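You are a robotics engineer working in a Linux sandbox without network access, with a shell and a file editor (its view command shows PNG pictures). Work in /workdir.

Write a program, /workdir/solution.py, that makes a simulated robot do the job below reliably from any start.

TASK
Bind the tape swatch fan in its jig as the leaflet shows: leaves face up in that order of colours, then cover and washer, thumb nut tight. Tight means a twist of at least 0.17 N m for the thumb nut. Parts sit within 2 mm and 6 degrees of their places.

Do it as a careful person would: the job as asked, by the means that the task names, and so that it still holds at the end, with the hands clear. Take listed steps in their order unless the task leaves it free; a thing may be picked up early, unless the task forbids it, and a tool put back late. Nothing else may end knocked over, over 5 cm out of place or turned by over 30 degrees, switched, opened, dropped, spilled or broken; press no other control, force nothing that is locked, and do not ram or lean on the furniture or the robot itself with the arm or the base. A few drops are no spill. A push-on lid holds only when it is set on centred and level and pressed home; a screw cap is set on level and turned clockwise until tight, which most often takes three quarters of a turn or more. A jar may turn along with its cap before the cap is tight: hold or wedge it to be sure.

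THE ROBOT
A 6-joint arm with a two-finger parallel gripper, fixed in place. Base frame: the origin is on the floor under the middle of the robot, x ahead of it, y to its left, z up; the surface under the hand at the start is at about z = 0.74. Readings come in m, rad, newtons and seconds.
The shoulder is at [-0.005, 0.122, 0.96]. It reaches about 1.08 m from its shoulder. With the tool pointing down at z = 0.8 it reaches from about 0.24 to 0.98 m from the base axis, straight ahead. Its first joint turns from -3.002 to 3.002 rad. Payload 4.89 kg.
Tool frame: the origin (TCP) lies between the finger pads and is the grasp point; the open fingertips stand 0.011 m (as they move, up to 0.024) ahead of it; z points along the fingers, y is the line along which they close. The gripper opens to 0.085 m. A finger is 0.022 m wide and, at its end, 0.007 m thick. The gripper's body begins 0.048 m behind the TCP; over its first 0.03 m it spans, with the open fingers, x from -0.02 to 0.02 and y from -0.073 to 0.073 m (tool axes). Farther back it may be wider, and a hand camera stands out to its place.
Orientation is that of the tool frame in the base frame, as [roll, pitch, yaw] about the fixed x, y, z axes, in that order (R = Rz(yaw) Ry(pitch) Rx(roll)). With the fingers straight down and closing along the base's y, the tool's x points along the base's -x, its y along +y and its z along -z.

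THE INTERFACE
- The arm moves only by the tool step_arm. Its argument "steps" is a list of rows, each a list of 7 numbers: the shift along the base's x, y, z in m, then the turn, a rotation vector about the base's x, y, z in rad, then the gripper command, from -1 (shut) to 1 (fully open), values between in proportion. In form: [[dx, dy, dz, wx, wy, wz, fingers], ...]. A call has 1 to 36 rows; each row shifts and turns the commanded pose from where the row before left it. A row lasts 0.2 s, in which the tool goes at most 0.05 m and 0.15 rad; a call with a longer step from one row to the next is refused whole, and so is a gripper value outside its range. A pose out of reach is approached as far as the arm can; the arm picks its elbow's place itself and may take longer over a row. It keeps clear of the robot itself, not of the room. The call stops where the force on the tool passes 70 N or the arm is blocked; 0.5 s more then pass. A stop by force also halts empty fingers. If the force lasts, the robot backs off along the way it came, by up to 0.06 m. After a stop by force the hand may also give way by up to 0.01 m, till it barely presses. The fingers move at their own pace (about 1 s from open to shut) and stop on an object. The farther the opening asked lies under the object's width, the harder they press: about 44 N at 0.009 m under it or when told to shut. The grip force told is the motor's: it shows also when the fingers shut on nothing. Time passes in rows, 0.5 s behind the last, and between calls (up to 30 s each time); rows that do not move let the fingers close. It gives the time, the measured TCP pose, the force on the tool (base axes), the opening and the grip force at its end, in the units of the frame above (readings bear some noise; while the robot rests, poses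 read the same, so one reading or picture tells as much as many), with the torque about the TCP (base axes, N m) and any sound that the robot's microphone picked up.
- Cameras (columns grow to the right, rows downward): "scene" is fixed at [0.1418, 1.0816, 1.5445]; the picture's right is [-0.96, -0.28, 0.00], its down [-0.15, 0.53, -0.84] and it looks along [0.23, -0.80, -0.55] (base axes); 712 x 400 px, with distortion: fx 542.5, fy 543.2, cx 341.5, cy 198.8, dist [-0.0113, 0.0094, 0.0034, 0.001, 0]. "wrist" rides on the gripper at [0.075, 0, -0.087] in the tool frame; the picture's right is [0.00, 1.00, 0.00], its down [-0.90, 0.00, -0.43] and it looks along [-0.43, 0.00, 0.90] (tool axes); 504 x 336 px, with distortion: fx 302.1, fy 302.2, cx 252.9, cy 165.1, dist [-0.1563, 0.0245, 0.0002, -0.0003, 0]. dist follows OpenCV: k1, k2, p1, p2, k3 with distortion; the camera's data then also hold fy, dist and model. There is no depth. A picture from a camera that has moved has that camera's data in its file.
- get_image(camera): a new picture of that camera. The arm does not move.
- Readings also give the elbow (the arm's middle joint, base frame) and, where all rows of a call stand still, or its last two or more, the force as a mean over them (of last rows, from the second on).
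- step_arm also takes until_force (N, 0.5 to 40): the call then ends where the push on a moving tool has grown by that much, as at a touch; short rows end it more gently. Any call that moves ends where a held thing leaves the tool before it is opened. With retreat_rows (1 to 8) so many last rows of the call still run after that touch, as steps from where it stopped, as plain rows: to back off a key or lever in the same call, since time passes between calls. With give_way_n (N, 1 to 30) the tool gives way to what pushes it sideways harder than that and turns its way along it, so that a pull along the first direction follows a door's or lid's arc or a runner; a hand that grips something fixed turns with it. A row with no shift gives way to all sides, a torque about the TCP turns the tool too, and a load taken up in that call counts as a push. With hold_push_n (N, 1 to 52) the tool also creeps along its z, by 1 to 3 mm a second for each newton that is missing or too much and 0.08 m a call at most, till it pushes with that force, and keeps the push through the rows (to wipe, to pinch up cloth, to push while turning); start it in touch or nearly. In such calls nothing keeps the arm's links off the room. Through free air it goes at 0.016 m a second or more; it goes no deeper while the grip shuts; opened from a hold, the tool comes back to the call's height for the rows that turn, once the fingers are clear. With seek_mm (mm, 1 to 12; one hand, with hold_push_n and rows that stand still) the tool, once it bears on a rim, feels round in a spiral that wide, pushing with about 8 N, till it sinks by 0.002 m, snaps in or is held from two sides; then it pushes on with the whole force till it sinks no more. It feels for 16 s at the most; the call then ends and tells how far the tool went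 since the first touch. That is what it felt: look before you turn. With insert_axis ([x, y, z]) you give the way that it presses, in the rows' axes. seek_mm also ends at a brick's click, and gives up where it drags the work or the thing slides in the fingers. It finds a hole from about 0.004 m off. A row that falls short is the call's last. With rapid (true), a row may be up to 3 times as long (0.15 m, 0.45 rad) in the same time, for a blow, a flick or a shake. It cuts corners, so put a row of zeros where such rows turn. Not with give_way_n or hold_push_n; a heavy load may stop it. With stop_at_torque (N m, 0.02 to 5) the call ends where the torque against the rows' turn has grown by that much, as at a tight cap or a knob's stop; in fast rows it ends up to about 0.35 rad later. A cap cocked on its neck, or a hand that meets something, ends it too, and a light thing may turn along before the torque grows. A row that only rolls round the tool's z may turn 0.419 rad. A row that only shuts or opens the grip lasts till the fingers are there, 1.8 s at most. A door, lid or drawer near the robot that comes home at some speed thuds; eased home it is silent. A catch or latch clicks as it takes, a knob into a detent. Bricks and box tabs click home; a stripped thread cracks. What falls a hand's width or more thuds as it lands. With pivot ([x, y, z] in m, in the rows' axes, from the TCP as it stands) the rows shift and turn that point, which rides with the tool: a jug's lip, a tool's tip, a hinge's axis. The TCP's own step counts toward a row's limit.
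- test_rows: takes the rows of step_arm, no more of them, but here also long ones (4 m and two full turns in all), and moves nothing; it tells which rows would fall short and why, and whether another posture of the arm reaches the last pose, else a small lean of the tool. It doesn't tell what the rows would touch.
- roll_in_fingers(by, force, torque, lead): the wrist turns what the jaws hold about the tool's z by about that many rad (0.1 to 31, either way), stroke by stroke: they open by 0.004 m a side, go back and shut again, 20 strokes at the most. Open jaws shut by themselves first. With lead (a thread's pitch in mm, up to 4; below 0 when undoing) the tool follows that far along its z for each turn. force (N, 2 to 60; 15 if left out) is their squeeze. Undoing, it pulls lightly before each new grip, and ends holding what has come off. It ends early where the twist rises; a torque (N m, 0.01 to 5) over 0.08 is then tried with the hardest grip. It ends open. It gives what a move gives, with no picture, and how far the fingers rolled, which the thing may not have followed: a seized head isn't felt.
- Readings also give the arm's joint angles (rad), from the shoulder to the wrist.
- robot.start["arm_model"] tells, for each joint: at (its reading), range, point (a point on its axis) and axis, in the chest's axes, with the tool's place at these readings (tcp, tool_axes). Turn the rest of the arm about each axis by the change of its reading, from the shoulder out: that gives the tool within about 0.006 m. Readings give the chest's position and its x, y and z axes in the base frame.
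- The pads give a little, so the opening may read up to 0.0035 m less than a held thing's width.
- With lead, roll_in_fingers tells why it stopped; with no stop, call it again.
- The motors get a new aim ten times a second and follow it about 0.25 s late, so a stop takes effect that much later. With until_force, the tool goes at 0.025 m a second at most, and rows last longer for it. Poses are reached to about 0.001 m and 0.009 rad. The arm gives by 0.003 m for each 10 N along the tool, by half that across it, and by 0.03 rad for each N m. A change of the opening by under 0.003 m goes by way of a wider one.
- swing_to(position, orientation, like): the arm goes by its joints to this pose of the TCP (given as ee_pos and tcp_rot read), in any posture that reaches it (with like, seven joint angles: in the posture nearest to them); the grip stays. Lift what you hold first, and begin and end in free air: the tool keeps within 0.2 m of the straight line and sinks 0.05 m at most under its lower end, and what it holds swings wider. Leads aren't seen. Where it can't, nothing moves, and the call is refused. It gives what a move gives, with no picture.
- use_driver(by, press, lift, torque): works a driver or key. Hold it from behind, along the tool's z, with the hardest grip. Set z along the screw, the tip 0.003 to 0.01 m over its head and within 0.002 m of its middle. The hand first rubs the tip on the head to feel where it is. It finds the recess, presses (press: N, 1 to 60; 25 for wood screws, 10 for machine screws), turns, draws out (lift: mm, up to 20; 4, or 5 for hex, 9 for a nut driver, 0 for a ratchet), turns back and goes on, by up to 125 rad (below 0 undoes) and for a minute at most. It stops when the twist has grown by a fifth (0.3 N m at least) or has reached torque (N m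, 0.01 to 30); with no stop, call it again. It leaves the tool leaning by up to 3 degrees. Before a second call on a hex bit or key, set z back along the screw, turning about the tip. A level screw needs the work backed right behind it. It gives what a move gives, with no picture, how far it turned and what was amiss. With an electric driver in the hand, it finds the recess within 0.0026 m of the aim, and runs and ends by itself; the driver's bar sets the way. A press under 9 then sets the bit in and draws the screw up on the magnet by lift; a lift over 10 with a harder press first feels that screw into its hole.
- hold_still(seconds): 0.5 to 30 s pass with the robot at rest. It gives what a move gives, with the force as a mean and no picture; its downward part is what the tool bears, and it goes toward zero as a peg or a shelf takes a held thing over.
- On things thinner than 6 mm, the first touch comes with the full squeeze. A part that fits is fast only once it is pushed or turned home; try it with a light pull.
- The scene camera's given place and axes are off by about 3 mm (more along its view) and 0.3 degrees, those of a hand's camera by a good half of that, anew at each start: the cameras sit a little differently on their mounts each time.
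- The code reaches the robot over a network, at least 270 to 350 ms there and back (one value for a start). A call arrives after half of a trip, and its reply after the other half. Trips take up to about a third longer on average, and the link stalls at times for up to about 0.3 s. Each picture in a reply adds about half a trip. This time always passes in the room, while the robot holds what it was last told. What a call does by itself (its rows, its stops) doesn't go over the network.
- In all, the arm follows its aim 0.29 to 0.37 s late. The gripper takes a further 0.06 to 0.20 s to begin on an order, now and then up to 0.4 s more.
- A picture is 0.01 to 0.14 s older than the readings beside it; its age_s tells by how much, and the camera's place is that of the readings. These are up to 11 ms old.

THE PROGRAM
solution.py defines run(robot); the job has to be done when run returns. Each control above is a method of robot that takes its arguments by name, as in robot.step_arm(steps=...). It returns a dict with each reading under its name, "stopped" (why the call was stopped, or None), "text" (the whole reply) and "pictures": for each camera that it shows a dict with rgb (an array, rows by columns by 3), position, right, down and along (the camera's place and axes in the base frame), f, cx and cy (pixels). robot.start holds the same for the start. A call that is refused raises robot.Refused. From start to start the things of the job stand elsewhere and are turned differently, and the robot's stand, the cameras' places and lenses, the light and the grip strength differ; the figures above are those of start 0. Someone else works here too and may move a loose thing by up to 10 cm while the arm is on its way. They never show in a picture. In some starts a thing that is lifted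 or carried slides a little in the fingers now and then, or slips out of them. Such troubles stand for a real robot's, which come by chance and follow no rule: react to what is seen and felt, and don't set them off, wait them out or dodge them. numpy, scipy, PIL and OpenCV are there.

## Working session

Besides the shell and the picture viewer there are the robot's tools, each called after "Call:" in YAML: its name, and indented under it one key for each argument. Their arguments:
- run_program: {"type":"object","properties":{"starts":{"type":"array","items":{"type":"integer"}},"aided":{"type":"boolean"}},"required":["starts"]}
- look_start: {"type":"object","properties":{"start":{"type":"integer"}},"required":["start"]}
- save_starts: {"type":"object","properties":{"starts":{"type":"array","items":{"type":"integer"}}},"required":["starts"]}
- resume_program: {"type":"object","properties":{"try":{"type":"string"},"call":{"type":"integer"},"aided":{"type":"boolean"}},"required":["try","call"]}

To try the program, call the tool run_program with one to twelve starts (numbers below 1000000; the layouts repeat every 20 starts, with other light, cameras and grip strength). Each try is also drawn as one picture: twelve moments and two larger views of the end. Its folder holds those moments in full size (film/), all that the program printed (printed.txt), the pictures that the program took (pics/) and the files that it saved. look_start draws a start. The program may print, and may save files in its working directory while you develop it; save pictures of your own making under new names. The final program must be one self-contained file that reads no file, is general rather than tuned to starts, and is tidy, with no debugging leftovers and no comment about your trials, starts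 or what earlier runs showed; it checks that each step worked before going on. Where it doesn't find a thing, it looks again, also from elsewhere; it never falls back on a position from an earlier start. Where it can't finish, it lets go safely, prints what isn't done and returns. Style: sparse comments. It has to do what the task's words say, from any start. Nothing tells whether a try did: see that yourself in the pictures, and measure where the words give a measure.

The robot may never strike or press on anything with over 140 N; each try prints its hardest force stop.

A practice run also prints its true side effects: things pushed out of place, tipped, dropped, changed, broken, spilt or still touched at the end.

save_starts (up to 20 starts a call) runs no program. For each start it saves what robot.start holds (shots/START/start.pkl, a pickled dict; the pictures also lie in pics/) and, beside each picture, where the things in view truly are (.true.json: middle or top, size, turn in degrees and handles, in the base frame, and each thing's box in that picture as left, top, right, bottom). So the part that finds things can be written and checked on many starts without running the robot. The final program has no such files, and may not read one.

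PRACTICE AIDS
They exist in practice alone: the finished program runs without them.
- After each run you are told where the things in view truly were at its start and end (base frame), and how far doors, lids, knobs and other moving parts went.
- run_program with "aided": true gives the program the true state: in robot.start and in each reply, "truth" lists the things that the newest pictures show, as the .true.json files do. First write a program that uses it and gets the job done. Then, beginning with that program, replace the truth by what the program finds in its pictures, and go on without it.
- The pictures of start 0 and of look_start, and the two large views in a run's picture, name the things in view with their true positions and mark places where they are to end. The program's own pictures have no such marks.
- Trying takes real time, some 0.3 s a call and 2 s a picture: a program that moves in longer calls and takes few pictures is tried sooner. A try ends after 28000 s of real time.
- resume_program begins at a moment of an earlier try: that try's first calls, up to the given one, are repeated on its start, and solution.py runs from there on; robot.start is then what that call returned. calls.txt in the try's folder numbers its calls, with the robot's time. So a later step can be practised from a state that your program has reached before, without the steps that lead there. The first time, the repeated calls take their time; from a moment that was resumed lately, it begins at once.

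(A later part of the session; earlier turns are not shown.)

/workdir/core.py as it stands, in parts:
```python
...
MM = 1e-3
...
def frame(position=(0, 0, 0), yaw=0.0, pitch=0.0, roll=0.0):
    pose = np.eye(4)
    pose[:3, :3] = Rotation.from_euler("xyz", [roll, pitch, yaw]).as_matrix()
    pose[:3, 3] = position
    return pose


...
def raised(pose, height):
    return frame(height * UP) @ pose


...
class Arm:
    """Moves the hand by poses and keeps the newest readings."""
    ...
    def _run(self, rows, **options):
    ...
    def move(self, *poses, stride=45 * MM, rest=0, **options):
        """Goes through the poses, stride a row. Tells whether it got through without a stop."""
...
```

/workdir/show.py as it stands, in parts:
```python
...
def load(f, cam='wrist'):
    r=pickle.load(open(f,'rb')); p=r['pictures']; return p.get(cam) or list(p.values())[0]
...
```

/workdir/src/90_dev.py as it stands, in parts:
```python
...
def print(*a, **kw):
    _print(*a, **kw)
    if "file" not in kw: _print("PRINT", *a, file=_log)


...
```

Call:
run_program:
  starts: [20]

```text
start 20: the program ran to its end; ended at 649 s after 369 calls; force stops 0; side effects: none; picture: runs/012_start20/film.png
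truly, at the start (base frame, m): swatch leaf middle [0.547, -0.198, 0.753], turned -90.0 degrees; swatch leaf middle [0.436, 0.266, 0.753], turned -82.0 degrees; swatch leaf middle [0.62, -0.193, 0.753], turned -86.0 degrees; swatch leaf middle [0.507, 0.278, 0.753], turned -84.0 degrees; swatch leaf middle [0.328, -0.204, 0.753], turned -88.0 degrees; swatch leaf middle [0.579, 0.291, 0.753], turned -80.0 degrees; swatch leaf middle [0.401, -0.199, 0.753], turned -90.0 degrees; swatch leaf middle [0.362, 0.262, 0.753], turned -82.0 degrees; swatch leaf middle [0.474, -0.203, 0.753], turned -86.0 degrees; front cover middle [0.653, 0.295, 0.754], turned -82.0 degrees; nylon washer middle [0.401, 0.031, 0.763], turned 88.0 degrees; thumb nut middle [0.327, -0.025, 0.746], turned 51.0 degrees; drying rest middle [0.474, -0.205, 0.746], turned -88.0 degrees; leaflet middle [0.774, -0.053, 0.873], turned -93.0 degrees; back board middle [0.508, 0.005, 0.772], turned -90.0 degrees; peg block middle [0.4, -0.001, 0.753], turned -92.0 degrees
truly, at the end (base frame, m): swatch leaf middle [0.509, 0.005, 0.756], turned -90.0 degrees; swatch leaf middle [0.508, 0.005, 0.762], turned -90.0 degrees; swatch leaf middle [0.509, 0.005, 0.765], turned -90.0 degrees; swatch leaf middle [0.509, 0.005, 0.768], turned -90.0 degrees; swatch leaf middle [0.508, 0.006, 0.771], turned -90.0 degrees; swatch leaf middle [0.508, 0.006, 0.774], turned -90.0 degrees; swatch leaf middle [0.509, 0.005, 0.777], turned -90.0 degrees; swatch leaf middle [0.509, 0.005, 0.78], turned -90.0 degrees; front cover middle [0.508, 0.005, 0.783], turned -91.0 degrees; nylon washer middle [0.301, 0.107, 0.75], turned -35.0 degrees; thumb nut middle [0.327, -0.025, 0.746], turned 51.0 degrees
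Trying again: the washer is not in the fingers.
Trying again: the washer is not in the fingers.
Not finished: the washer is nowhere to be seen. Not in place: washer, nut.
clock 648.1 real 765 calls 369 pictures 86
```

```bash
cd /workdir; L=runs/012_start20/log.txt; grep -v "^      #" $L | grep -n "find_jig\|measure_post\|read_order\|measure_held =\|is_seated\|inspect =" | cut -c1-150 | head -60; awk '/> mount orange/,/> mount yellow/' $L | cut -c1-210
```

```text
3:> read_order [view1, view2, view3, view4]
4:  < read_order = True (676.0,-52.0,740.0 y-2.0 p0.0 r0.0) ['red', 'orange', 'yellow', 'green', 'teal', 'blue', 'purple', 'pink', 'brown', 'cover', '
5:> find_jig [view1, view2, view3, view4]
6:> measure_post
7:  < measure_post = None post [507.05  59.29 797.  ] in jig [54.12  0.19 42.  ]
8:  < find_jig = True (507.3,5.2,755.0 y90.1 p0.0 r0.0) mount [-1.04  1.69 -0.84  2.29  6.96  0.28]
73:  < inspect = (546.2,-198.2,754.1 y89.8 p-0.0 r-0.1) 
75:  < is_seated red (546.2,-198.2,754.1 y89.8 p-0.0 r-0.1) = False 
81:  < measure_held = None (-0.1,1.2,-13.6 y-0.0 p0.7 r-1.0)
83:  < measure_held = None (0.0,1.3,-13.7 y0.0 p0.5 r-0.2)
85:  < measure_held = None (0.2,0.9,-13.7 y0.2 p0.5 r-0.1)
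87:  < measure_held = None (0.2,1.1,-13.9 y0.1 p0.5 r-0.2)
92:  < inspect = (507.6,4.4,758.6 y90.5 p-0.6 r-0.2) 
94:  < is_seated red (507.6,4.4,758.6 y90.5 p-0.6 r-0.2) = True 
99:  < inspect = (434.6,265.7,755.2 y97.8 p-0.1 r-0.1) 
101:  < is_seated orange (434.6,265.7,755.2 y97.8 p-0.1 r-0.1) = False 
107:  < measure_held = None (0.5,1.0,-14.7 y0.3 p0.3 r-0.3)
157:  < inspect = (508.0,5.4,761.8 y90.5 p-0.7 r-0.2) 
159:  < is_seated orange (508.0,5.4,761.8 y90.5 p-0.7 r-0.2) = True 
164:  < inspect = (618.9,-192.8,754.7 y93.8 p0.1 r0.0) 
166:  < is_seated yellow (618.9,-192.8,754.7 y93.8 p0.1 r0.0) = False 
172:  < measure_held = None (-18.0,0.8,-14.5 y0.5 p0.4 r-0.3)
180:  < inspect = (507.6,5.3,765.9 y90.3 p-1.5 r-0.4) 
182:  < is_seated yellow (507.6,5.3,765.9 y90.3 p-1.5 r-0.4) = True 
187:  < inspect = (506.9,278.3,754.6 y95.8 p-0.2 r-0.4) 
189:  < is_seated green (506.9,278.3,754.6 y95.8 p-0.2 r-0.4) = False 
195:  < measure_held = None (-0.2,1.0,-13.3 y0.1 p0.2 r-0.7)
200:  < inspect = (507.9,5.0,768.2 y90.1 p-1.5 r-0.2) 
202:  < is_seated green (507.9,5.0,768.2 y90.1 p-1.5 r-0.2) = True 
207:  < inspect = (319.8,-205.9,754.6 y92.1 p-0.3 r-0.2) 
209:  < is_seated teal (319.8,-205.9,754.6 y92.1 p-0.3 r-0.2) = False 
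215:  < measure_held = None (0.4,0.9,-14.8 y0.2 p0.3 r-0.5)
220:  < inspect = (507.6,4.6,771.1 y90.4 p-1.6 r-0.5) 
222:  < is_seated teal (507.6,4.6,771.1 y90.4 p-1.6 r-0.5) = True 
227:  < inspect = (579.0,290.9,754.7 y99.8 p-0.1 r-0.2) 
229:  < is_seated blue (579.0,290.9,754.7 y99.8 p-0.1 r-0.2) = False 
235:  < measure_held = None (0.1,1.1,-14.2 y0.0 p-0.2 r-1.2)
240:  < inspect = (507.5,5.3,773.9 y90.1 p-1.4 r-0.2) 
242:  < is_seated blue (507.5,5.3,773.9 y90.1 p-1.4 r-0.2) = True 
247:  < inspect = (392.6,-200.4,754.0 y89.9 p0.5 r0.0) 
249:  < is_seated purple (392.6,-200.4,754.0 y89.9 p0.5 r0.0) = False 
255:  < measure_held = None (-0.1,1.4,-15.0 y0.1 p0.3 r-0.7)
260:  < inspect = (507.5,5.3,777.0 y90.1 p-1.1 r-0.4) 
262:  < is_seated purple (507.5,5.3,777.0 y90.1 p-1.1 r-0.4) = True 
267:  < inspect = (361.7,262.1,755.3 y97.8 p-0.3 r-0.4) 
269:  < is_seated pink (361.7,262.1,755.3 y97.8 p-0.3 r-0.4) = False 
275:  < measure_held = None (0.2,0.9,-14.9 y0.1 p0.4 r-0.7)
280:  < inspect = (507.9,4.3,780.0 y90.2 p-1.1 r-0.4) 
282:  < is_seated pink (507.9,4.3,780.0 y90.2 p-1.1 r-0.4) = True 
291:  < inspect = (465.8,-203.8,754.5 y94.1 p-0.1 r-1.0) 
293:  < is_seated brown (465.8,-203.8,754.5 y94.1 p-0.1 r-1.0) = False 
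299:  < measure_held = None (-0.3,1.2,-14.9 y-0.0 p0.1 r-0.6)
301:  < measure_held = None (-0.7,0.9,-14.8 y0.1 p0.3 r-1.0)
303:  < measure_held = None (-0.6,1.1,-14.8 y-0.0 p0.1 r-0.9)
305:  < measure_held = None (-0.4,1.1,-14.8 y0.0 p0.3 r-0.7)
307:  < measure_held = None (0.1,1.3,-14.7 y-0.0 p0.2 r-0.8)
309:  < measure_held = None (-0.4,0.7,-14.8 y0.1 p0.3 r-1.1)
314:  < inspect = (507.6,4.5,781.6 y90.2 p-0.9 r-0.3) 
316:  < is_seated brown (507.6,4.5,781.6 y90.2 p-0.9 r-0.3) = True 
321:  < inspect = (652.2,294.3,754.8 y97.8 p0.2 r-0.0) 
> mount orange
> locate orange
> inspect orange (436.4,266.2,754.5 y98.2 p2.0 r3.6)
      #68 t135.1 step n8  (436.3,266.7,838.5 y98.2 p-0.1 r0.2) F[0.1, -0.3, 0.5] T[-0.02, -0.02, 0.01] gap85.2  
      #69 picture 20
  < fit_part view20 orange = [(434.6,265.7,755.2 y97.8 p-0.1 r-0.1), 1.0000] 
  < inspect = (434.6,265.7,755.2 y97.8 p-0.1 r-0.1) 
  < locate = (434.6,265.7,755.2 y97.8 p-0.1 r-0.1) 
  < is_seated orange (434.6,265.7,755.2 y97.8 p-0.1 r-0.1) = False 
> pick orange (434.6,265.7,755.2 y97.8 p-0.1 r-0.1)
> reach_around orange (434.6,265.7,755.2 y97.8 p-0.1 r-0.1) (434.6,265.7,769.2 y97.8 p0.0 r0.0) 0.0590 False
      #70 t137.1 step n2  (434.8,265.8,829.8 y98.2 p0.2 r-0.5) F[-0.4, 0.6, 0.2] T[0.0, -0.02, -0.03] gap59.4  
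      #71 t140.1 step n10 {'until_force': 5} (434.7,265.4,784.1 y97.7 p-0.1 r0.2) F[-0.7, -0.2, -0.4] T[0.01, 0.03, 0.0] gap59.4  
      #72 t143.0 step n10 {'until_force': 4} (434.5,265.3,768.9 y97.7 p-0.1 r0.2) F[-0.1, -0.2, 0.0] T[-0.01, -0.04, -0.02] gap59.4  
  < reach_around = True 
      #73 t145.1 step n1  (434.5,265.3,769.3 y97.7 p-0.1 r0.1) F[-0.2, 0.1, 0.2] T[-0.02, 0.0, -0.02] gap44.7  
      #74 t146.6 step n3  (434.3,265.5,778.8 y97.7 p-0.1 r0.2) F[0.2, 0.6, 0.2] T[0.0, 0.02, 0.02] gap44.7  
      #75 t148.4 step n4  (433.9,265.5,839.8 y97.7 p-0.1 r0.2) F[-0.2, -0.1, -0.4] T[0.0, -0.04, 0.0] gap44.7  
> thread orange
      #76 t151.8 step n12  (508.7,5.0,827.4 y90.3 p0.0 r-0.0) F[-0.4, 0.3, 0.3] T[-0.01, 0.01, 0.02] gap44.7  
> measure_held 0.0010
      #77 picture 21
  < measure_held = None (0.5,1.0,-14.7 y0.3 p0.3 r-0.3)
      #78 t153.7 step n2 {'give_way_n': 4, 'until_force': 8} (507.6,5.1,818.7 y90.3 p0.0 r-0.0) F[0.5, 1.3, -0.7] T[-0.02, 0.02, 0.05] gap44.7  
      #79 t154.8 step n1 {'give_way_n': 4, 'until_force': 8} (509.1,4.4,818.8 y89.8 p0.0 r0.0) F[-0.7, 0.3, -0.6] T[0.0, -0.02, -0.02] gap44.7  
      #80 t156.0 step n1 {'give_way_n': 4, 'until_force': 8} (508.2,3.8,818.8 y90.3 p0.0 r0.0) F[0.8, -0.3, -1.0] T[-0.02, 0.03, 0.02] gap44.7  
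      #81 t157.1 step n1 {'give_way_n': 4, 'until_force': 8} (508.6,5.3,818.7 y90.3 p0.0 r0.0) F[-0.8, 0.9, 1.0] T[0.0, 0.01, -0.01] gap44.7  
      #82 t158.2 step n1 {'give_way_n': 4, 'until_force': 8} (508.6,5.3,818.7 y90.3 p0.0 r0.0) F[0.2, 1.1, 1.0] T[-0.01, -0.05, 0.01] gap44.7  
      #83 t160.8 step n8 {'until_force': 3, 'give_way_n': 1.5} (508.6,5.3,806.8 y90.3 p0.0 r0.0) F[0.0, 0.3, 0.2] T[0.0, -0.01, 0.02] gap44.7  
      #84 t162.0 step n9 {'until_force': 6, 'give_way_n': 1.5} (508.5,5.2,806.3 y90.2 p0.1 r0.0) F[-1.7, -0.1, 0.6] T[-0.09, 0.02, -0.06] gap44.7 STOP stopped in row 3: the force on the tool changed by as much 
      #85 t164.8 step n9 {'until_force': 6, 'give_way_n': 1.5} (508.4,5.1,781.1 y90.3 p0.0 r0.0) F[-0.4, 1.3, -0.7] T[0.02, 0.03, -0.04] gap44.7  
> let_go
      #86 t166.3 step n1  (508.4,5.1,781.2 y90.3 p0.0 r0.0) F[1.0, -0.2, 0.5] T[-0.01, 0.03, 0.0] gap56.9  
      #87 t167.9 step n3  (508.1,5.3,829.4 y90.3 p0.0 r-0.1) F[0.7, 0.2, 1.1] T[0.0, -0.02, 0.0] gap56.9  
> locate orange
> inspect orange (507.2,5.2,761.0 y90.2 p0.0 r0.0)
      #88 t169.4 step n2  (507.3,4.8,840.3 y90.3 p0.0 r-0.1) F[0.1, 0.7, 0.7] T[-0.03, -0.02, 0.03] gap85.2  
      #89 picture 22
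  < fit_part view22 orange = [(507.9,5.3,762.2 y90.5 p-0.8 r-0.2), 0.3553] 
  < fit_part view22 orange = [(499.9,5.4,761.9 y-89.4 p0.4 r1.7), 0.3661] 
  < fit_part view22 orange = [(499.9,5.4,761.9 y-89.4 p0.4 r1.7), 0.3661] 
  < fit_part view22 orange = [(528.9,5.2,750.5 y90.5 p-0.2 r-0.7), 0.0000] 
  < sightings orange [view22] = [[0.1839, (499.9,5.4,761.9 y-89.4 p0.4 r1.7)]] 
  < fit_part view22 orange = [(500.4,5.5,764.5 y-89.8 p2.4 r1.5), 0.3408] 
      #90 t172.2 step n2  (508.2,5.3,840.4 y90.3 p0.0 r0.0) F[0.2, -0.1, -0.1] T[0.0, 0.01, -0.03] gap85.2  
      #91 picture 23
  < fit_part view23 orange = [(507.8,5.2,762.0 y90.5 p-0.8 r-0.7), 0.2892] 
  < fit_part view23 orange = [(500.4,5.4,760.1 y82.8 p0.7 r1.6), 0.0956] 
  < fit_part view23 orange = [(500.4,5.4,760.1 y82.8 p0.7 r1.6), 0.0956] 
  < fit_part view23 orange = [(494.3,-31.9,738.3 y-89.8 p-5.1 r11.1), 0.0000] 
  < sightings orange [view23] = [] 
> survey 0
      #92 t176.4 step n9  (581.5,219.8,1079.8 y90.1 p-11.2 r-0.0) F[0.3, 0.3, -0.2] T[0.03, -0.03, 0.03] gap85.2  
      #93 picture 24
      #94 t179.1 step n6  (578.7,29.8,1079.6 y90.0 p-11.6 r0.2) F[-0.2, 0.1, 0.1] T[-0.02, 0.03, -0.01] gap85.2  
      #95 picture 25
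      #96 t181.7 step n6  (580.1,-159.5,1081.4 y90.0 p-11.7 r0.1) F[0.4, 0.3, -0.4] T[-0.01, 0.03, 0.01] gap85.2  
      #97 picture 26
      #98 t184.3 step n6  (580.5,-350.0,1078.7 y90.1 p-11.2 r-0.1) F[0.0, 0.4, -0.3] T[-0.03, -0.02, -0.03] gap85.2  
      #99 picture 27
  < survey = [view24, view25, view26, view27] 
  < fit_part view24 orange = [(510.3,7.7,763.9 y90.4 p-0.9 r1.5), 0.8047] 
  < fit_part view24 orange = [(510.3,7.7,763.9 y90.4 p-0.9 r1.5), 0.8047] 
  < fit_part view25 orange = [(509.2,5.3,762.9 y90.4 p-0.8 r-0.8), 0.9015] 
  < fit_part view25 orange = [(509.2,5.3,762.9 y90.4 p-0.8 r-0.8), 0.9015] 
  < sightings orange [view24, view25, view26, view27] = [[0.5115, (509.2,5.3,762.9 y90.4 p-0.8 r-0.8)]] 
> inspect orange (509.2,5.3,762.9 y90.4 p-0.8 r-0.8)
      #100 t190.6 step n11  (509.7,4.1,839.3 y90.0 p0.0 r-0.3) F[-0.5, 0.1, 0.6] T[0.0, 0.0, 0.01] gap85.2  
      #101 picture 28
  < fit_part view28 orange = [(507.9,5.4,762.2 y90.5 p-0.9 r-0.6), 0.4736] 
  < fit_part view28 orange = [(500.6,5.5,759.5 y82.9 p1.3 r1.3), 0.1453] 
  < fit_part view28 orange = [(500.6,5.5,759.5 y82.9 p1.3 r1.3), 0.1453] 
  < fit_part view28 orange = [(512.0,-56.1,761.1 y-70.7 p-4.0 r4.5), 0.0000] 
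  < sightings orange [view28] = [] 
      #102 t193.3 step n2  (508.0,5.4,839.6 y90.5 p0.1 r0.1) F[0.3, -1.0, 0.5] T[0.02, -0.02, -0.01] gap85.2  
      #103 picture 29
  < fit_part view29 orange = [(507.8,5.4,762.1 y90.5 p-0.7 r-0.3), 0.3077] 
  < fit_part view29 orange = [(494.7,5.2,757.7 y-89.5 p-3.0 r27.9), 0.3646] 
  < fit_part view29 orange = [(494.7,5.2,757.7 y-89.5 p-3.0 r27.9), 0.3646] 
  < fit_part view29 orange = [(494.4,-32.0,737.6 y-89.8 p-4.7 r10.7), 0.0000] 
  < sightings orange [view29] = [[0.1910, (494.7,5.2,757.7 y-89.5 p-3.0 r27.9)]] 
  < fit_part view29 orange = [(494.7,5.3,759.3 y-89.7 p-1.7 r29.0), 0.3456] 
      #104 t200.9 step n26  (495.5,5.6,841.1 y-89.5 p-0.1 r0.2) F[0.6, 0.3, -0.1] T[0.01, 0.02, 0.0] gap85.2  
      #105 picture 30
  < fit_part view30 orange = [(494.8,5.0,760.4 y90.5 p-0.8 r-31.5), 0.0474] 
  < fit_part view30 orange = [(497.1,4.7,758.1 y-85.8 p2.7 r11.5), 0.1680] 
  < fit_part view30 orange = [(497.1,4.7,758.1 y-85.8 p2.7 r11.5), 0.1680] 
  < fit_part view30 orange = [(518.4,5.4,755.5 y-88.3 p5.2 r-14.9), 0.0000] 
  < sightings orange [view30] = [] 
> survey 1
      #106 t205.0 step n8  (499.8,139.8,1079.4 y-90.3 p-11.7 r-0.1) F[-0.1, -0.3, 0.5] T[0.01, -0.01, -0.03] gap85.2  
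      #107 picture 31
      #108 t207.7 step n6  (498.3,-50.0,1080.7 y-89.7 p-11.1 r-0.2) F[0.4, 0.2, 0.7] T[-0.02, 0.03, -0.02] gap85.2  
      #109 picture 32
      #110 t210.3 step n6  (500.4,-238.4,1079.8 y-90.3 p-11.6 r0.0) F[0.0, -0.1, 0.1] T[0.01, -0.01, -0.01] gap85.2  
      #111 picture 33
      #112 t213.0 step n6  (498.9,-431.9,1079.9 y-89.8 p-11.7 r0.2) F[-0.3, 0.6, 0.1] T[-0.02, 0.0, 0.01] gap85.2  
      #113 picture 34
  < survey = [view31, view32, view33, view34] 
  < fit_part view31 orange = [(507.0,5.1,770.9 y90.3 p-1.3 r-1.1), 0.8360] 
  < fit_part view31 orange = [(507.0,5.1,770.9 y90.3 p-1.3 r-1.1), 0.8360] 
  < fit_part view32 orange = [(506.6,3.6,766.1 y90.4 p2.3 r-0.1), 0.9364] 
  < fit_part view32 orange = [(506.6,3.6,766.1 y90.4 p2.3 r-0.1), 0.9364] 
  < fit_part view33 orange = [(499.6,12.7,750.7 y82.7 p-3.4 r-1.4), 0.5487] 
  < fit_part view33 orange = [(499.6,12.7,750.7 y82.7 p-3.4 r-1.4), 0.5487] 
  < sightings orange [view31, view32, view33, view34] = [[0.4868, (506.6,3.6,766.1 y90.4 p2.3 r-0.1)]] 
> inspect orange (506.6,3.6,766.1 y90.4 p2.3 r-0.1)
      #114 t222.8 step n26  (507.4,3.8,839.5 y90.1 p0.2 r-0.2) F[-0.6, 0.3, -0.1] T[0.01, -0.02, 0.0] gap85.2  
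      #115 picture 35
  < fit_part view35 orange = [(508.0,5.4,761.8 y90.5 p-0.7 r-0.2), 0.8884] 
  < inspect = (508.0,5.4,761.8 y90.5 p-0.7 r-0.2) 
  < locate = (508.0,5.4,761.8 y90.5 p-0.7 r-0.2) 
  < is_seated orange (508.0,5.4,761.8 y90.5 p-0.7 r-0.2) = True 
> mount yellow
```

```bash
cd /workdir; L=runs/012_start20/log.txt; awk '/> mount washer/,0' $L | cut -c1-220 | sed "s/'until_force'/uf/; s/'give_way_n'/gw/" | head -130
```

```text
> mount washer
> locate washer
> inspect washer (399.4,30.0,758.8 y0.1 p5.3 r1.4)
      #319 t552.4 step n4  (400.2,-9.9,840.9 y90.1 p0.0 r0.0) F[0.2, 0.3, -0.3] T[0.0, -0.02, -0.02] gap85.1  
      #320 picture 68
  < fit_part view68 washer = [(399.9,30.7,765.6 y0.1 p-1.3 r-2.1), 1.0000] 
  < inspect = (399.9,30.7,765.6 y0.1 p-1.3 r-2.1) 
  < locate = (399.9,30.7,765.6 y0.1 p-1.3 r-2.1) 
  < is_seated washer (399.9,30.7,765.6 y0.1 p-1.3 r-2.1) = False 
> pick washer (399.9,30.7,765.6 y0.1 p-1.3 r-2.1)
> reach_around washer (399.9,30.7,765.6 y0.1 p-1.3 r-2.1) (399.9,30.6,786.1 y90.0 p0.0 r0.0) 0.0360 True
      #321 t555.2 step n2  (400.1,30.9,829.8 y89.7 p0.0 r-0.2) F[0.4, -0.6, 0.8] T[0.02, 0.0, -0.03] gap36.5  
      #322 t557.4 step n6 {uf: 5} (399.4,30.2,799.3 y90.2 p0.0 r-0.1) F[0.5, 0.3, 0.0] T[-0.04, -0.01, 0.0] gap36.5  
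      #323 t560.7 step n12 {uf: 4} (399.4,30.3,783.1 y89.7 p0.0 r-0.1) F[-0.2, 0.2, -0.1] T[0.01, 0.01, -0.03] gap36.5  
      #324 t561.8 step n1  (399.7,30.1,786.5 y90.2 p0.3 r0.3) F[0.5, -0.2, 0.4] T[0.01, 0.02, -0.01] gap36.5  
  < reach_around = True 
      #325 t563.8 step n1  (399.5,30.1,786.3 y90.2 p0.2 r0.4) F[-0.4, -0.4, -0.1] T[0.03, -0.02, 0.0] gap0.0  
PRINT Trying again: the washer is not in the fingers.
> locate washer
> inspect washer (399.9,30.7,765.6 y0.1 p-1.3 r-2.1)
      #326 t565.7 step n3  (400.0,30.5,830.3 y90.2 p0.2 r0.3) F[-0.5, -0.4, 0.3] T[-0.01, -0.02, -0.03] gap0.0  
      #327 t567.0 step n2  (399.5,-10.2,839.2 y89.9 p-0.4 r-0.2) F[-0.4, -1.4, -0.6] T[0.06, -0.02, -0.01] gap52.4  
      #328 picture 69
  < fit_part view69 washer = [(402.5,28.5,759.0 y-1.0 p-43.4 r4.8), 0.8652] 
  < inspect = (402.5,28.5,759.0 y-1.0 p-43.4 r4.8) 
  < locate = (402.5,28.5,759.0 y-1.0 p-43.4 r4.8) 
  < is_seated washer (402.5,28.5,759.0 y-1.0 p-43.4 r4.8) = False 
> pick washer (402.5,28.5,759.0 y-1.0 p-43.4 r4.8)
> reach_around washer (402.5,28.5,759.0 y-1.0 p-43.4 r4.8) (403.1,28.5,779.7 y90.0 p0.0 r0.0) 0.0360 True
      #329 t569.4 step n2  (403.7,27.9,829.7 y89.8 p0.3 r0.1) F[0.4, 0.2, 0.0] T[0.0, -0.03, 0.04] gap36.1  
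      #330 t571.9 step n8 {uf: 5} (403.0,30.4,794.2 y90.4 p-0.2 r0.3) F[0.6, -0.4, 0.0] T[0.03, -0.01, 0.0] gap36.1  
      #331 t573.0 step n1 {gw: 4, uf: 8} (403.0,27.8,793.0 y89.9 p0.0 r-0.3) F[-0.1, 0.4, -0.4] T[-0.01, 0.01, 0.0] gap36.1  
      #332 t576.3 step n12 {uf: 4} (402.8,29.0,776.0 y89.9 p0.3 r0.1) F[-0.2, -0.1, -0.1] T[0.04, -0.01, 0.0] gap36.1  
      #333 t577.5 step n1  (402.7,28.9,779.3 y89.9 p-0.4 r-0.1) F[0.5, 0.1, -0.5] T[0.03, -0.03, 0.0] gap36.1  
  < reach_around = True 
      #334 t583.4 step n1  (403.1,28.9,780.9 y89.9 p-0.4 r-0.2) F[0.4, 0.7, 5.6] T[0.01, -0.02, 0.03] gap13.8  
PRINT Trying again: the washer is not in the fingers.
> locate washer
> inspect washer (402.5,28.5,759.0 y-1.0 p-43.4 r4.8)
      #335 t585.3 step n3  (403.4,29.4,828.2 y89.9 p-0.4 r-0.1) F[0.2, 0.8, -1.0] T[0.03, 0.04, -0.01] gap13.8  
      #336 t587.2 step n2  (401.5,-11.4,840.7 y89.9 p-0.1 r-0.0) F[-0.1, 0.2, -0.1] T[-0.01, -0.02, 0.0] gap85.1  
      #337 picture 70
  < fit_part view70 washer = [(404.1,27.4,758.5 y-1.0 p-39.4 r-5.5), 0.0000] 
  < sightings washer [view70] = [] 
> survey 0
      #338 t590.8 step n10  (580.1,218.8,1079.1 y90.1 p-11.2 r0.1) F[0.2, 0.5, 0.2] T[0.03, 0.02, 0.0] gap85.1  
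      #339 picture 71
      #340 t593.5 step n6  (581.0,29.8,1079.7 y90.0 p-11.3 r-0.0) F[-0.8, 0.4, 0.6] T[0.03, 0.01, 0.01] gap85.1  
      #341 picture 72
      #342 t596.1 step n6  (579.6,-160.3,1081.2 y90.1 p-11.5 r-0.1) F[-0.2, -0.3, -0.6] T[0.0, -0.04, -0.02] gap85.1  
      #343 picture 73
      #344 t598.8 step n6  (579.5,-349.5,1080.0 y90.1 p-11.5 r-0.1) F[-0.2, -0.4, 0.2] T[-0.03, 0.02, 0.01] gap85.1  
      #345 picture 74
  < survey = [view71, view72, view73, view74] 
  < fit_part view71 washer = [(490.7,50.0,757.3 y0.1 p-1.0 r-14.2), 0.4175] 
  < fit_part view71 washer = [(517.9,48.8,755.3 y-0.7 p7.9 r-9.4), 0.3452] 
  < sightings washer [view71, view72, view73, view74] = [[0.1293, (490.7,50.0,757.3 y0.1 p-1.0 r-14.2)]] 
> inspect washer (490.7,50.0,757.3 y0.1 p-1.0 r-14.2)
      #346 t604.0 step n12  (470.4,16.4,839.9 y59.7 p0.1 r0.1) F[0.3, 0.7, 0.1] T[-0.01, 0.02, -0.02] gap85.1  
      #347 picture 75
  < fit_part view75 washer = [(492.8,52.5,761.9 y0.2 p-1.3 r-13.7), 0.1364] 
  < sightings washer [view75] = [] 
> survey 1
      #348 t611.7 step n30  (499.4,140.8,1081.1 y-90.2 p-11.6 r0.1) F[0.2, 0.3, -1.3] T[-0.02, 0.01, 0.02] gap85.1  
      #349 picture 76
      #350 t614.3 step n6  (500.2,-51.1,1080.1 y-89.7 p-11.4 r0.0) F[0.0, -0.2, -0.7] T[-0.01, 0.0, -0.01] gap85.1  
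      #351 picture 77
      #352 t617.0 step n6  (499.8,-239.6,1079.5 y-90.1 p-11.3 r-0.1) F[0.0, -1.0, 0.1] T[-0.02, -0.02, -0.01] gap85.1  
      #353 picture 78
      #354 t619.8 step n6  (500.0,-429.9,1080.1 y-90.1 p-11.6 r-0.0) F[-0.3, 0.7, -0.4] T[-0.04, -0.02, -0.03] gap85.1  
      #355 picture 79
  < survey = [view76, view77, view78, view79] 
  < fit_part view76 washer = [(257.3,-7.7,753.6 y-3.6 p-29.2 r13.7), 0.3556] 
  < fit_part view77 washer = [(254.7,-6.1,751.4 y7.9 p-32.8 r-26.3), 0.4327] 
  < fit_part view78 washer = [(245.5,-292.0,754.8 y-6.4 p-26.1 r27.1), 0.6278] 
  < fit_part view79 washer = [(251.8,-452.4,750.5 y0.1 p-1.1 r-6.2), 0.3853] 
  < sightings washer [view76, view77, view78, view79] = [[0.3460, (245.5,-292.0,754.8 y-6.4 p-26.1 r27.1)], [0.2425, (251.8,-452.4,750.5 y0.1 p-1.1 r-6.2)], [0.2332, (257.3,-7.7,753.6 y-3.6 p-29.2 r13.7)]] 
> inspect washer (245.5,-292.0,754.8 y-6.4 p-26.1 r27.1)
      #356 t628.3 step n26  (244.9,-331.9,840.9 y90.0 p0.1 r0.1) F[0.2, 0.3, -0.8] T[0.0, 0.02, -0.01] gap85.1  
      #357 picture 80
  < fit_part view80 washer = [(246.4,-292.1,754.7 y-6.7 p-26.7 r21.8), 0.0004] 
  < sightings washer [view80] = [] 
> inspect washer (251.8,-452.4,750.5 y0.1 p-1.1 r-6.2)
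      #358 t631.2 step n5  (253.3,-491.6,840.4 y90.0 p0.1 r0.1) F[0.0, 0.1, -0.1] T[0.0, 0.01, 0.01] gap85.1  
      #359 picture 81
  < fit_part view81 washer = [(254.8,-453.7,751.2 y0.6 p-4.9 r-9.7), 0.0000] 
  < sightings washer [view81] = [] 
> inspect washer (257.3,-7.7,753.6 y-3.6 p-29.2 r13.7)
      #360 t635.0 step n11  (255.7,-129.7,839.8 y90.0 p-0.1 r-0.3) F[-1.0, -0.5, -1.7] T[0.01, 0.0, 0.0] gap85.1  {'out of reach, approached as far as the arm can': "row 9 (row 9: the arm would meet the robot's body; sho
      #361 picture 82
  < fit_part view82 washer = [(257.3,-7.7,753.6 y-3.6 p-29.2 r13.7), 0.0] 
  < sightings washer [view82] = [] 
> survey 2
      #362 t639.4 step n14  (679.8,139.3,1080.8 y89.9 p-11.5 r0.1) F[0.3, -0.3, 0.6] T[0.0, -0.02, -0.02] gap85.1  
      #363 picture 83
      #364 t642.0 step n6  (678.9,-51.6,1079.1 y89.9 p-11.6 r0.1) F[0.3, -0.7, -0.3] T[-0.03, -0.01, 0.04] gap85.1  
      #365 picture 84
      #366 t644.7 step n6  (680.6,-238.9,1080.0 y89.9 p-11.6 r0.1) F[0.6, 0.5, 0.1] T[-0.03, 0.01, 0.0] gap85.1  
      #367 picture 85
      #368 t648.1 step n6  (679.6,-430.0,1080.1 y90.3 p-11.4 r0.1) F[1.0, 0.6, 0.0] T[0.01, -0.01, 0.0] gap85.1  
      #369 picture 86
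  < survey = [view83, view84, view85, view86] 
  < fit_part view86 washer = [(597.4,-636.9,755.5 y0.7 p-5.6 r-13.4), 0.2508] 
  < sightings washer [view83, view84, view85, view86] = [] 
PRINT Not finished: the washer is nowhere to be seen. Not in place: washer, nut.
PRINT clock 648.1 real 765 calls 369 pictures 86
```

```bash
cd /workdir; cat core.py > solution.py; cat >> solution.py <<'EOF'

import pickle
def run(robot):
    arm = Arm(robot); rng = np.random.default_rng(0); out = []
    arm.move(frame((0.55, 0.0, 0.9), np.pi / 2))
    def state():
        h = arm.hand; return np.r_[h[:3, 3] * 1e3, Rotation.from_matrix(h[:3, :3]).as_euler("xyz") * 1e3, np.array(arm.reading["joint angles"]) * 1e3]
    for mode, (n, kw, amp) in enumerate([(1, {}, 1), (4, {}, 1), (1, dict(give_way_n=4), 1), (4, dict(give_way_n=4), 1), (1, dict(until_force=8), 1), (1, dict(give_way_n=4), 0.3), (1, {}, 0.3), (3, dict(give_way_n=4), 5), (3, {}, 5)]):
        for i in range(14):
            d = np.r_[rng.uniform(-1, 1, 2) * amp * 1e-3, 0, 0, 0, 0]; a = state()
            arm._run([d / n] * n, **kw); out.append(np.r_[mode, d[:3] * 1e3, a, state()])
    for i in range(14):
        d = np.r_[rng.uniform(-1, 1, 2) * 1e-3, 4e-3 * (-1) ** i, 0, 0, 0]; a = state()
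        arm._run([d / 3] * 3, give_way_n=4); out.append(np.r_[9, d[:3] * 1e3, a, state()])
    np.save("m.npy", np.array(out))
EOF
```

```text
(no output)
```

Call:
run_program:
  starts: [20]
  aided: true

```text
start 20: the program ran to its end; ended at 195 s after 141 calls; force stops 0; side effects: none; picture: runs/013_start20/film.png
truly, at the start (base frame, m): swatch leaf middle [0.547, -0.198, 0.753], turned -90.0 degrees; swatch leaf middle [0.436, 0.266, 0.753], turned -82.0 degrees; swatch leaf middle [0.62, -0.193, 0.753], turned -86.0 degrees; swatch leaf middle [0.507, 0.278, 0.753], turned -84.0 degrees; swatch leaf middle [0.328, -0.204, 0.753], turned -88.0 degrees; swatch leaf middle [0.579, 0.291, 0.753], turned -80.0 degrees; swatch leaf middle [0.401, -0.199, 0.753], turned -90.0 degrees; swatch leaf middle [0.362, 0.262, 0.753], turned -82.0 degrees; swatch leaf middle [0.474, -0.203, 0.753], turned -86.0 degrees; front cover middle [0.653, 0.295, 0.754], turned -82.0 degrees; nylon washer middle [0.401, 0.031, 0.763], turned 88.0 degrees; thumb nut middle [0.327, -0.025, 0.746], turned 51.0 degrees; drying rest middle [0.474, -0.205, 0.746], turned -88.0 degrees; leaflet middle [0.774, -0.053, 0.873], turned -93.0 degrees; back board middle [0.508, 0.005, 0.772], turned -90.0 degrees; peg block middle [0.4, -0.001, 0.753], turned -92.0 degrees
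truly, at the end (base frame, m): swatch leaf middle [0.547, -0.198, 0.753], turned -90.0 degrees; swatch leaf middle [0.436, 0.266, 0.753], turned -82.0 degrees; swatch leaf middle [0.62, -0.193, 0.753], turned -86.0 degrees; swatch leaf middle [0.507, 0.278, 0.753], turned -84.0 degrees; swatch leaf middle [0.328, -0.204, 0.753], turned -88.0 degrees; swatch leaf middle [0.579, 0.291, 0.753], turned -80.0 degrees; swatch leaf middle [0.401, -0.199, 0.753], turned -90.0 degrees; swatch leaf middle [0.362, 0.262, 0.753], turned -82.0 degrees; swatch leaf middle [0.474, -0.203, 0.753], turned -86.0 degrees; front cover middle [0.653, 0.295, 0.754], turned -82.0 degrees; nylon washer middle [0.401, 0.031, 0.763], turned 88.0 degrees; thumb nut middle [0.327, -0.025, 0.746], turned 51.0 degrees; back board middle [0.508, 0.005, 0.772], turned -90.0 degrees; peg block middle [0.4, -0.001, 0.753], turned -92.0 degrees; leaflet middle [0.774, -0.053, 0.873], turned -93.0 degrees; drying rest middle [0.474, -0.205, 0.746], turned -88.0 degrees
```

```bash
cd /workdir; python3 -c "
import numpy as np,glob
np.set_printoptions(precision=1,suppress=True,linewidth=200)
a=np.load(sorted(glob.glob('runs/*/m.npy'))[-1]); d=a[:,1:4]; A=a[:,4:17]; B=a[:,17:30]
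for m in range(10):
    k=a[:,0]==m; e=(B-A)[k][:,:6].copy(); e[:,:3]-=d[k]
    c=B[k][:,:3]-A[k][0,:3]-np.cumsum(d[k],0)
    print(m,'step err',e.std(0),'cum err',c.std(0))
    if m in (0,2,5,9): print(np.c_[d[k][:,:2],(B-A)[k][:,[0,1,2,3,4,5,6,7,9,10,11,12]]][:10])
"
```

```text
0 step err [0.5 0.6 0.1 0.3 0.3 0.3] cum err [0.3 0.4 0.1]
[[ 0.3 -0.5  0.2 -1.1 -0.1  1.2 -1.   1.  -3.   0.  -1.  -2.  -4.  -6. ]
 [-0.9 -1.  -0.7 -0.2  0.1  0.   0.   0.  -2.  -2.   3.   0.   0.  -1. ]
 [ 0.6  0.8  1.1  0.3  0.   0.   0.   0.   2.   2.  -3.   0.   0.   1. ]
 [ 0.2  0.5 -0.7  1.   0.1  0.   0.   0.   2.   0.   1.   0.   0.   2. ]
 [ 0.1  0.9  0.  -0.1 -0.1  0.   0.   0.   0.   0.   0.   0.   0.   0. ]
 [ 0.6 -1.   1.8 -0.3  0.   0.   0.   0.   0.   4.  -5.  -2.   0.   0. ]
 [ 0.7 -0.9  0.1 -0.8  0.   0.   0.   0.  -2.   0.   0.   0.   0.  -2. ]
 [ 0.5 -0.6  0.   0.   0.   0.   0.   0.   0.   0.   0.   0.   0.   0. ]
 [ 0.7  0.1  1.3 -0.7  0.   0.   0.   0.   0.   3.  -3.   0.   0.   0. ]
 [-0.4 -0.2 -0.9 -0.6  0.2  0.   0.   0.  -2.  -3.   1.   0.   0.  -1. ]]
1 step err [0.7 0.4 0.5 0.  0.  0. ] cum err [0.5 0.3 0.4]
2 step err [0.4 0.5 0.2 0.  0.  0. ] cum err [0.3 0.3 0.5]
[[-0.1  0.6 -0.5  1.  -0.1  0.   0.   0.   2.  -2.   2.   0.   0.   2. ]
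 [-0.5 -0.9 -0.6 -1.3  0.   0.   0.   0.  -4.  -1.   1.   0.   0.  -3. ]
 [-0.2 -0.6  0.   0.1  0.   0.   0.   0.   0.   1.   0.   0.   0.   0. ]
 [-0.8  0.2 -1.1 -0.6  0.3  0.   0.   0.  -1.  -3.   2.   0.   0.  -2. ]
 [-0.4  0.3 -0.3  1.1 -0.2  0.   0.   0.   1.   0.   2.   0.   0.   3. ]
 [-0.6  0.9  0.1  0.9  0.   0.   0.   0.   2.  -2.   0.   0.   0.   0. ]
 [-0.3 -0.8 -0.7 -1.5 -0.8  0.   0.   0.  -3.   2.   3.   4.   0.  -1. ]
 [ 0.3  0.9 -0.6  1.  -0.1  0.   0.   0.   3.  -2.   2.   0.   0.   1. ]
 [-0.1  0.9  0.4  1.5 -0.2  0.   0.   0.   2.   2.  -2.   0.   0.   2. ]
 [-0.  -0.1  0.  -0.1  0.   0.   0.   0.   0.   0.   0.   0.   0.   0. ]]
3 step err [0.5 0.4 0.2 0.  0.  0. ] cum err [0.4 0.3 0.1]
4 step err [0.4 0.4 0.1 0.  0.  0. ] cum err [0.4 0.4 0.1]
5 step err [0.2 0.3 0.  0.  0.  0. ] cum err [0.2 0.3 0.1]
[[ 0.   0.1  0.1  0.   0.1  0.   0.   0.   0.   0.   0.   0.   0.   0. ]
 [ 0.2 -0.2  0.   0.  -0.1  0.   0.   0.   0.   0.   0.   0.   0.   0. ]
 [-0.1  0.2  0.   0.   0.   0.   0.   0.   0.   0.   0.   0.   0.   0. ]
 [-0.3  0.2 -0.3  0.9 -0.1  0.   0.   0.   2.  -2.   2.   0.   0.   1. ]
 [-0.1  0.2  0.   0.   0.   0.   0.   0.   0.   0.   0.   0.   0.   0. ]
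 [-0.3 -0.1  0.   0.   0.   0.   0.   0.   0.   0.   0.   0.   0.   0. ]
 [-0.3  0.1  0.   0.   0.   0.   0.   0.   0.   0.   0.   0.   0.   0. ]
 [-0.1  0.1  0.   0.   0.   0.   0.   0.   0.   0.   0.   0.   0.   0. ]
 [ 0.3 -0.2  0.   0.   0.   0.   0.   0.   0.   0.   0.   0.   0.   0. ]
 [ 0.2 -0.3  0.   0.   0.   0.   0.   0.   0.   0.   0.   0.   0.   0. ]]
6 step err [0.2 0.2 0.  0.  0.  0. ] cum err [0.3 0.2 0. ]
7 step err [0.3 0.5 0.3 0.  0.5 0. ] cum err [0.2 0.3 0.3]
8 step err [0.5 0.5 0.4 0.  0.5 0. ] cum err [0.3 0.4 0.4]
9 step err [0.4 0.5 0.5 0.  0.  0. ] cum err [0.3 0.3 0.3]
[[  1.    0.6   1.2   0.3   4.1   0.    0.    0.    2.   -4.   -8.  -14.    0.    2. ]
 [ -0.   -0.2  -0.1   0.   -4.2   0.    0.    0.    0.    7.    5.   13.    0.    0. ]
 [  0.8  -0.8   0.7  -0.8   4.7   0.    0.    0.   -2.   -7.   -7.  -13.    0.   -2. ]
 [  0.4   0.6   0.9   0.4  -4.5   0.    0.    0.    2.   11.    2.   13.    0.    2. ]
 [  0.6  -0.4  -0.2   0.1   3.9   0.    0.    0.    0.   -7.   -4.  -13.    0.    0. ]
 [  0.6  -0.5   0.7  -1.   -4.1   0.    0.    0.   -2.    7.    4.   13.    0.   -2. ]
 [ -0.3  -0.2   0.    0.2   4.3   0.    0.    0.    0.   -7.   -6.  -13.    0.    0. ]
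 [  0.1  -0.8  -0.1  -1.4  -4.1   0.    0.    0.   -4.    7.    6.   13.    0.   -3. ]
 [ -0.2  -1.   -0.5  -1.6   4.3   0.    0.    0.   -3.   -9.   -4.  -13.    0.   -4. ]
 [  0.5   0.7   0.8   1.7  -4.1   0.    0.    0.    3.    9.    2.   11.    0.    4. ]]
```

```bash
cd /workdir; cat core.py > solution.py; cat >> solution.py <<'EOF'

def run(robot):
    np.set_printoptions(precision=1, suppress=True, linewidth=200)
    arm = Arm(robot); rng = np.random.default_rng(0); cmd = [arm.hand]; log = open("log.txt", "w")
    def diff(a, b): return np.r_[a[:3, 3] - b[:3, 3], Rotation.from_matrix(a[:3, :3] @ b[:3, :3].T).as_rotvec()]
    def go(*poses, **kw):
        rows = []
        for p in poses:
            d = diff(p, cmd[0]); n = int(max(np.linalg.norm(d[:3]) / 0.045, np.linalg.norm(d[3:]) / 0.14)) + 1
            rows += [d / n] * n; cmd[0] = p
        arm._run(rows, **kw); return diff(arm.hand, cmd[0]) * 1e3
    def show(tag, E): print(tag, "mean", np.mean(E, 0), "std", np.std(E, 0), file=log); print(np.array(E)[:6], file=log)
    def rnd(a, b): return frame(np.array([0.55, 0, 0.88]) + rng.uniform(-1, 1, 3) * a * [1, 1, 0.1], np.pi / 2 + rng.uniform(-1, 1) * b)
    go(rnd(0, 0))
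    show("long", [go(rnd(0.15, 0.4)) for i in range(12)])
    go(rnd(0, 0))
    for B, yaw in (((3, 3, 5), 0), ((-3, 3, 5), 0.02), ((0, 4, 8), 0.02), ((4, 4, 0), 0.02)):
        E = []
        for i in range(10):
            t = rnd(0.002, 0.01); o = frame(np.array(B) * MM) @ t @ frame(yaw=yaw); E.append(go(o, o, t))
        show(f"clean {B} {yaw}", E)
    E = []
    for i in range(10):
        t = rnd(0.002, 0.01); o = frame(np.array([3, 3, 5]) * MM) @ t; go(o, o, t); a = diff(arm.hand, cmd[0]) * 1e3
        b = go(*[raised(t, -k * 1.5 * MM) for k in range(1, 5)], **(dict(give_way_n=1.5, until_force=3) if i % 2 else {})); E.append(np.r_[a, b])
    show("then down", E)
EOF
```

```text
(no output)
```

Call:
run_program:
  starts: [20]
  aided: true

```text
start 20: the program ran to its end; ended at 122 s after 74 calls; force stops 0; side effects: none; picture: runs/014_start20/film.png
truly, at the start (base frame, m): swatch leaf middle [0.547, -0.198, 0.753], turned -90.0 degrees; swatch leaf middle [0.436, 0.266, 0.753], turned -82.0 degrees; swatch leaf middle [0.62, -0.193, 0.753], turned -86.0 degrees; swatch leaf middle [0.507, 0.278, 0.753], turned -84.0 degrees; swatch leaf middle [0.328, -0.204, 0.753], turned -88.0 degrees; swatch leaf middle [0.579, 0.291, 0.753], turned -80.0 degrees; swatch leaf middle [0.401, -0.199, 0.753], turned -90.0 degrees; swatch leaf middle [0.362, 0.262, 0.753], turned -82.0 degrees; swatch leaf middle [0.474, -0.203, 0.753], turned -86.0 degrees; front cover middle [0.653, 0.295, 0.754], turned -82.0 degrees; nylon washer middle [0.401, 0.031, 0.763], turned 88.0 degrees; thumb nut middle [0.327, -0.025, 0.746], turned 51.0 degrees; drying rest middle [0.474, -0.205, 0.746], turned -88.0 degrees; leaflet middle [0.774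, -0.053, 0.873], turned -93.0 degrees; back board middle [0.508, 0.005, 0.772], turned -90.0 degrees; peg block middle [0.4, -0.001, 0.753], turned -92.0 degrees
truly, at the end (base frame, m): swatch leaf middle [0.547, -0.198, 0.753], turned -90.0 degrees; swatch leaf middle [0.436, 0.266, 0.753], turned -82.0 degrees; swatch leaf middle [0.62, -0.193, 0.753], turned -86.0 degrees; swatch leaf middle [0.507, 0.278, 0.753], turned -84.0 degrees; swatch leaf middle [0.328, -0.204, 0.753], turned -88.0 degrees; swatch leaf middle [0.579, 0.291, 0.753], turned -80.0 degrees; swatch leaf middle [0.401, -0.199, 0.753], turned -90.0 degrees; swatch leaf middle [0.362, 0.262, 0.753], turned -82.0 degrees; swatch leaf middle [0.474, -0.203, 0.753], turned -86.0 degrees; front cover middle [0.653, 0.295, 0.754], turned -82.0 degrees; nylon washer middle [0.401, 0.031, 0.763], turned 88.0 degrees; thumb nut middle [0.327, -0.025, 0.746], turned 51.0 degrees; back board middle [0.508, 0.005, 0.772], turned -90.0 degrees; peg block middle [0.4, -0.001, 0.753], turned -92.0 degrees; leaflet middle [0.774, -0.053, 0.873], turned -93.0 degrees; drying rest middle [0.474, -0.205, 0.746], turned -88.0 degrees
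```

```bash
cd /workdir; cat runs/014*/log.txt
```

```text
long mean [-0.2  0.7 -0.5 -1.1 -0.2 -0.5] std [0.6 0.6 0.6 2.4 4.1 2.9]
[[ 0.5  1.1 -1.4 -1.9 -0.8 -2.4]
 [ 0.3  1.  -1.  -4.3  0.1  0. ]
 [-0.3 -0.2  0.4 -0.1 -0.4 -2.3]
 [ 0.2  0.5 -0.6 -3.6  5.8  0. ]
 [-1.   1.3 -0.6  3.9 -7.2 -4.6]
 [ 0.4  1.   0.4 -2.5  6.1 -0.5]]
clean (3, 3, 5) 0 mean [-0.9  0.4  0.1  1.2 -3.6 -1.1] std [0.5 0.5 0.2 1.  0.  3.2]
[[-1.8  1.2  0.3 -0.  -3.6  7.2]
 [-1.6  0.8  0.4 -0.  -3.6 -5.4]
 [-0.5  0.6  0.2  0.  -3.6 -1.6]
 [-1.   0.1  0.4  0.  -3.6 -1.3]
 [-0.9  0.4  0.1  2.  -3.6 -2.3]
 [-0.8  0.6 -0.2  2.  -3.6 -3. ]]
clean (-3, 3, 5) 0.02 mean [-0.4  0.1  0.1 -0.8  1.9  0.3] std [0.3 0.4 0.2 3.6 2.  1.2]
[[-0.3  0.1 -0.2  0.  -3.6  1.8]
 [-0.2  0.3 -0.1 -4.   3.6  0.7]
 [-0.2  0.1  0.2 -4.   1.6  0.6]
 [-0.8 -0.1  0.1 -3.   1.6  0.6]
 [-0.1  0.9  0.1 -5.   1.6 -0.1]
 [-0.8  0.5  0.2 -5.   1.6 -0.1]]
clean (0, 4, 8) 0.02 mean [-0.7  0.6  0.1 -0.   1.6 -1.3] std [0.4 0.2 0.2 1.6 0.  2.4]
[[-0.8  0.7 -0.1  2.   1.6 -3.2]
 [-0.3  0.8  0.7  2.   1.6  1.3]
 [-0.4  0.6  0.1  2.   1.6 -3.2]
 [-0.8  1.   0.1  0.   1.6 -1.1]
 [-0.3  0.3  0.1 -0.   1.6  3.2]
 [-0.5  0.4 -0.   0.   1.6 -3. ]]
clean (4, 4, 0) 0.02 mean [-0.5  0.5  0.  -1.8 -1.5  1.1] std [0.2 0.3 0.2 1.6 2.4 1.6]
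[[-0.6  0.7  0.1 -3.   1.6 -1.8]
 [-0.6  0.5 -0.1  0.  -5.6 -0.2]
 [-0.6  0.4  0.1  0.  -3.6  4. ]
 [-0.7  0.8 -0.4  0.  -3.6  1.7]
 [-0.3  0.4  0.4  0.  -3.6  0.8]
 [-0.8  0.9  0.2 -2.  -1.6  0.4]]
then down mean [-0.7  0.4  0.3 -2.2 -1.3 -0.3 -0.9  0.5 -0.  -2.5 -0.7 -0.3] std [0.4 0.5 0.2 1.8 3.5 2.3 0.3 0.4 0.2 2.2 4.1 2.3]
[[-1.   0.3  0.4 -4.   1.6 -5.1 -0.8  0.4  0.  -5.   1.6 -5.1]
 [-0.6 -0.2  0.5 -4.   1.6 -0.2 -0.7 -0.1  0.1 -5.   1.6 -0.2]
 [-0.2 -0.5  0.3 -4.   1.6 -2.1 -0.6  0.4  0.  -5.   1.6 -2.1]
 [-0.4  0.   0.7 -3.   1.6  1.  -0.5  0.   0.  -3.   3.6  1. ]
 [-0.5  0.5  0.1 -3.   1.6 -1.4 -1.   0.2 -0.2 -3.   3.6 -1.4]
 [-0.3  0.7  0.4 -4.   1.6 -1.6 -0.8  0.9 -0.3 -4.   3.6 -1.6]]
```

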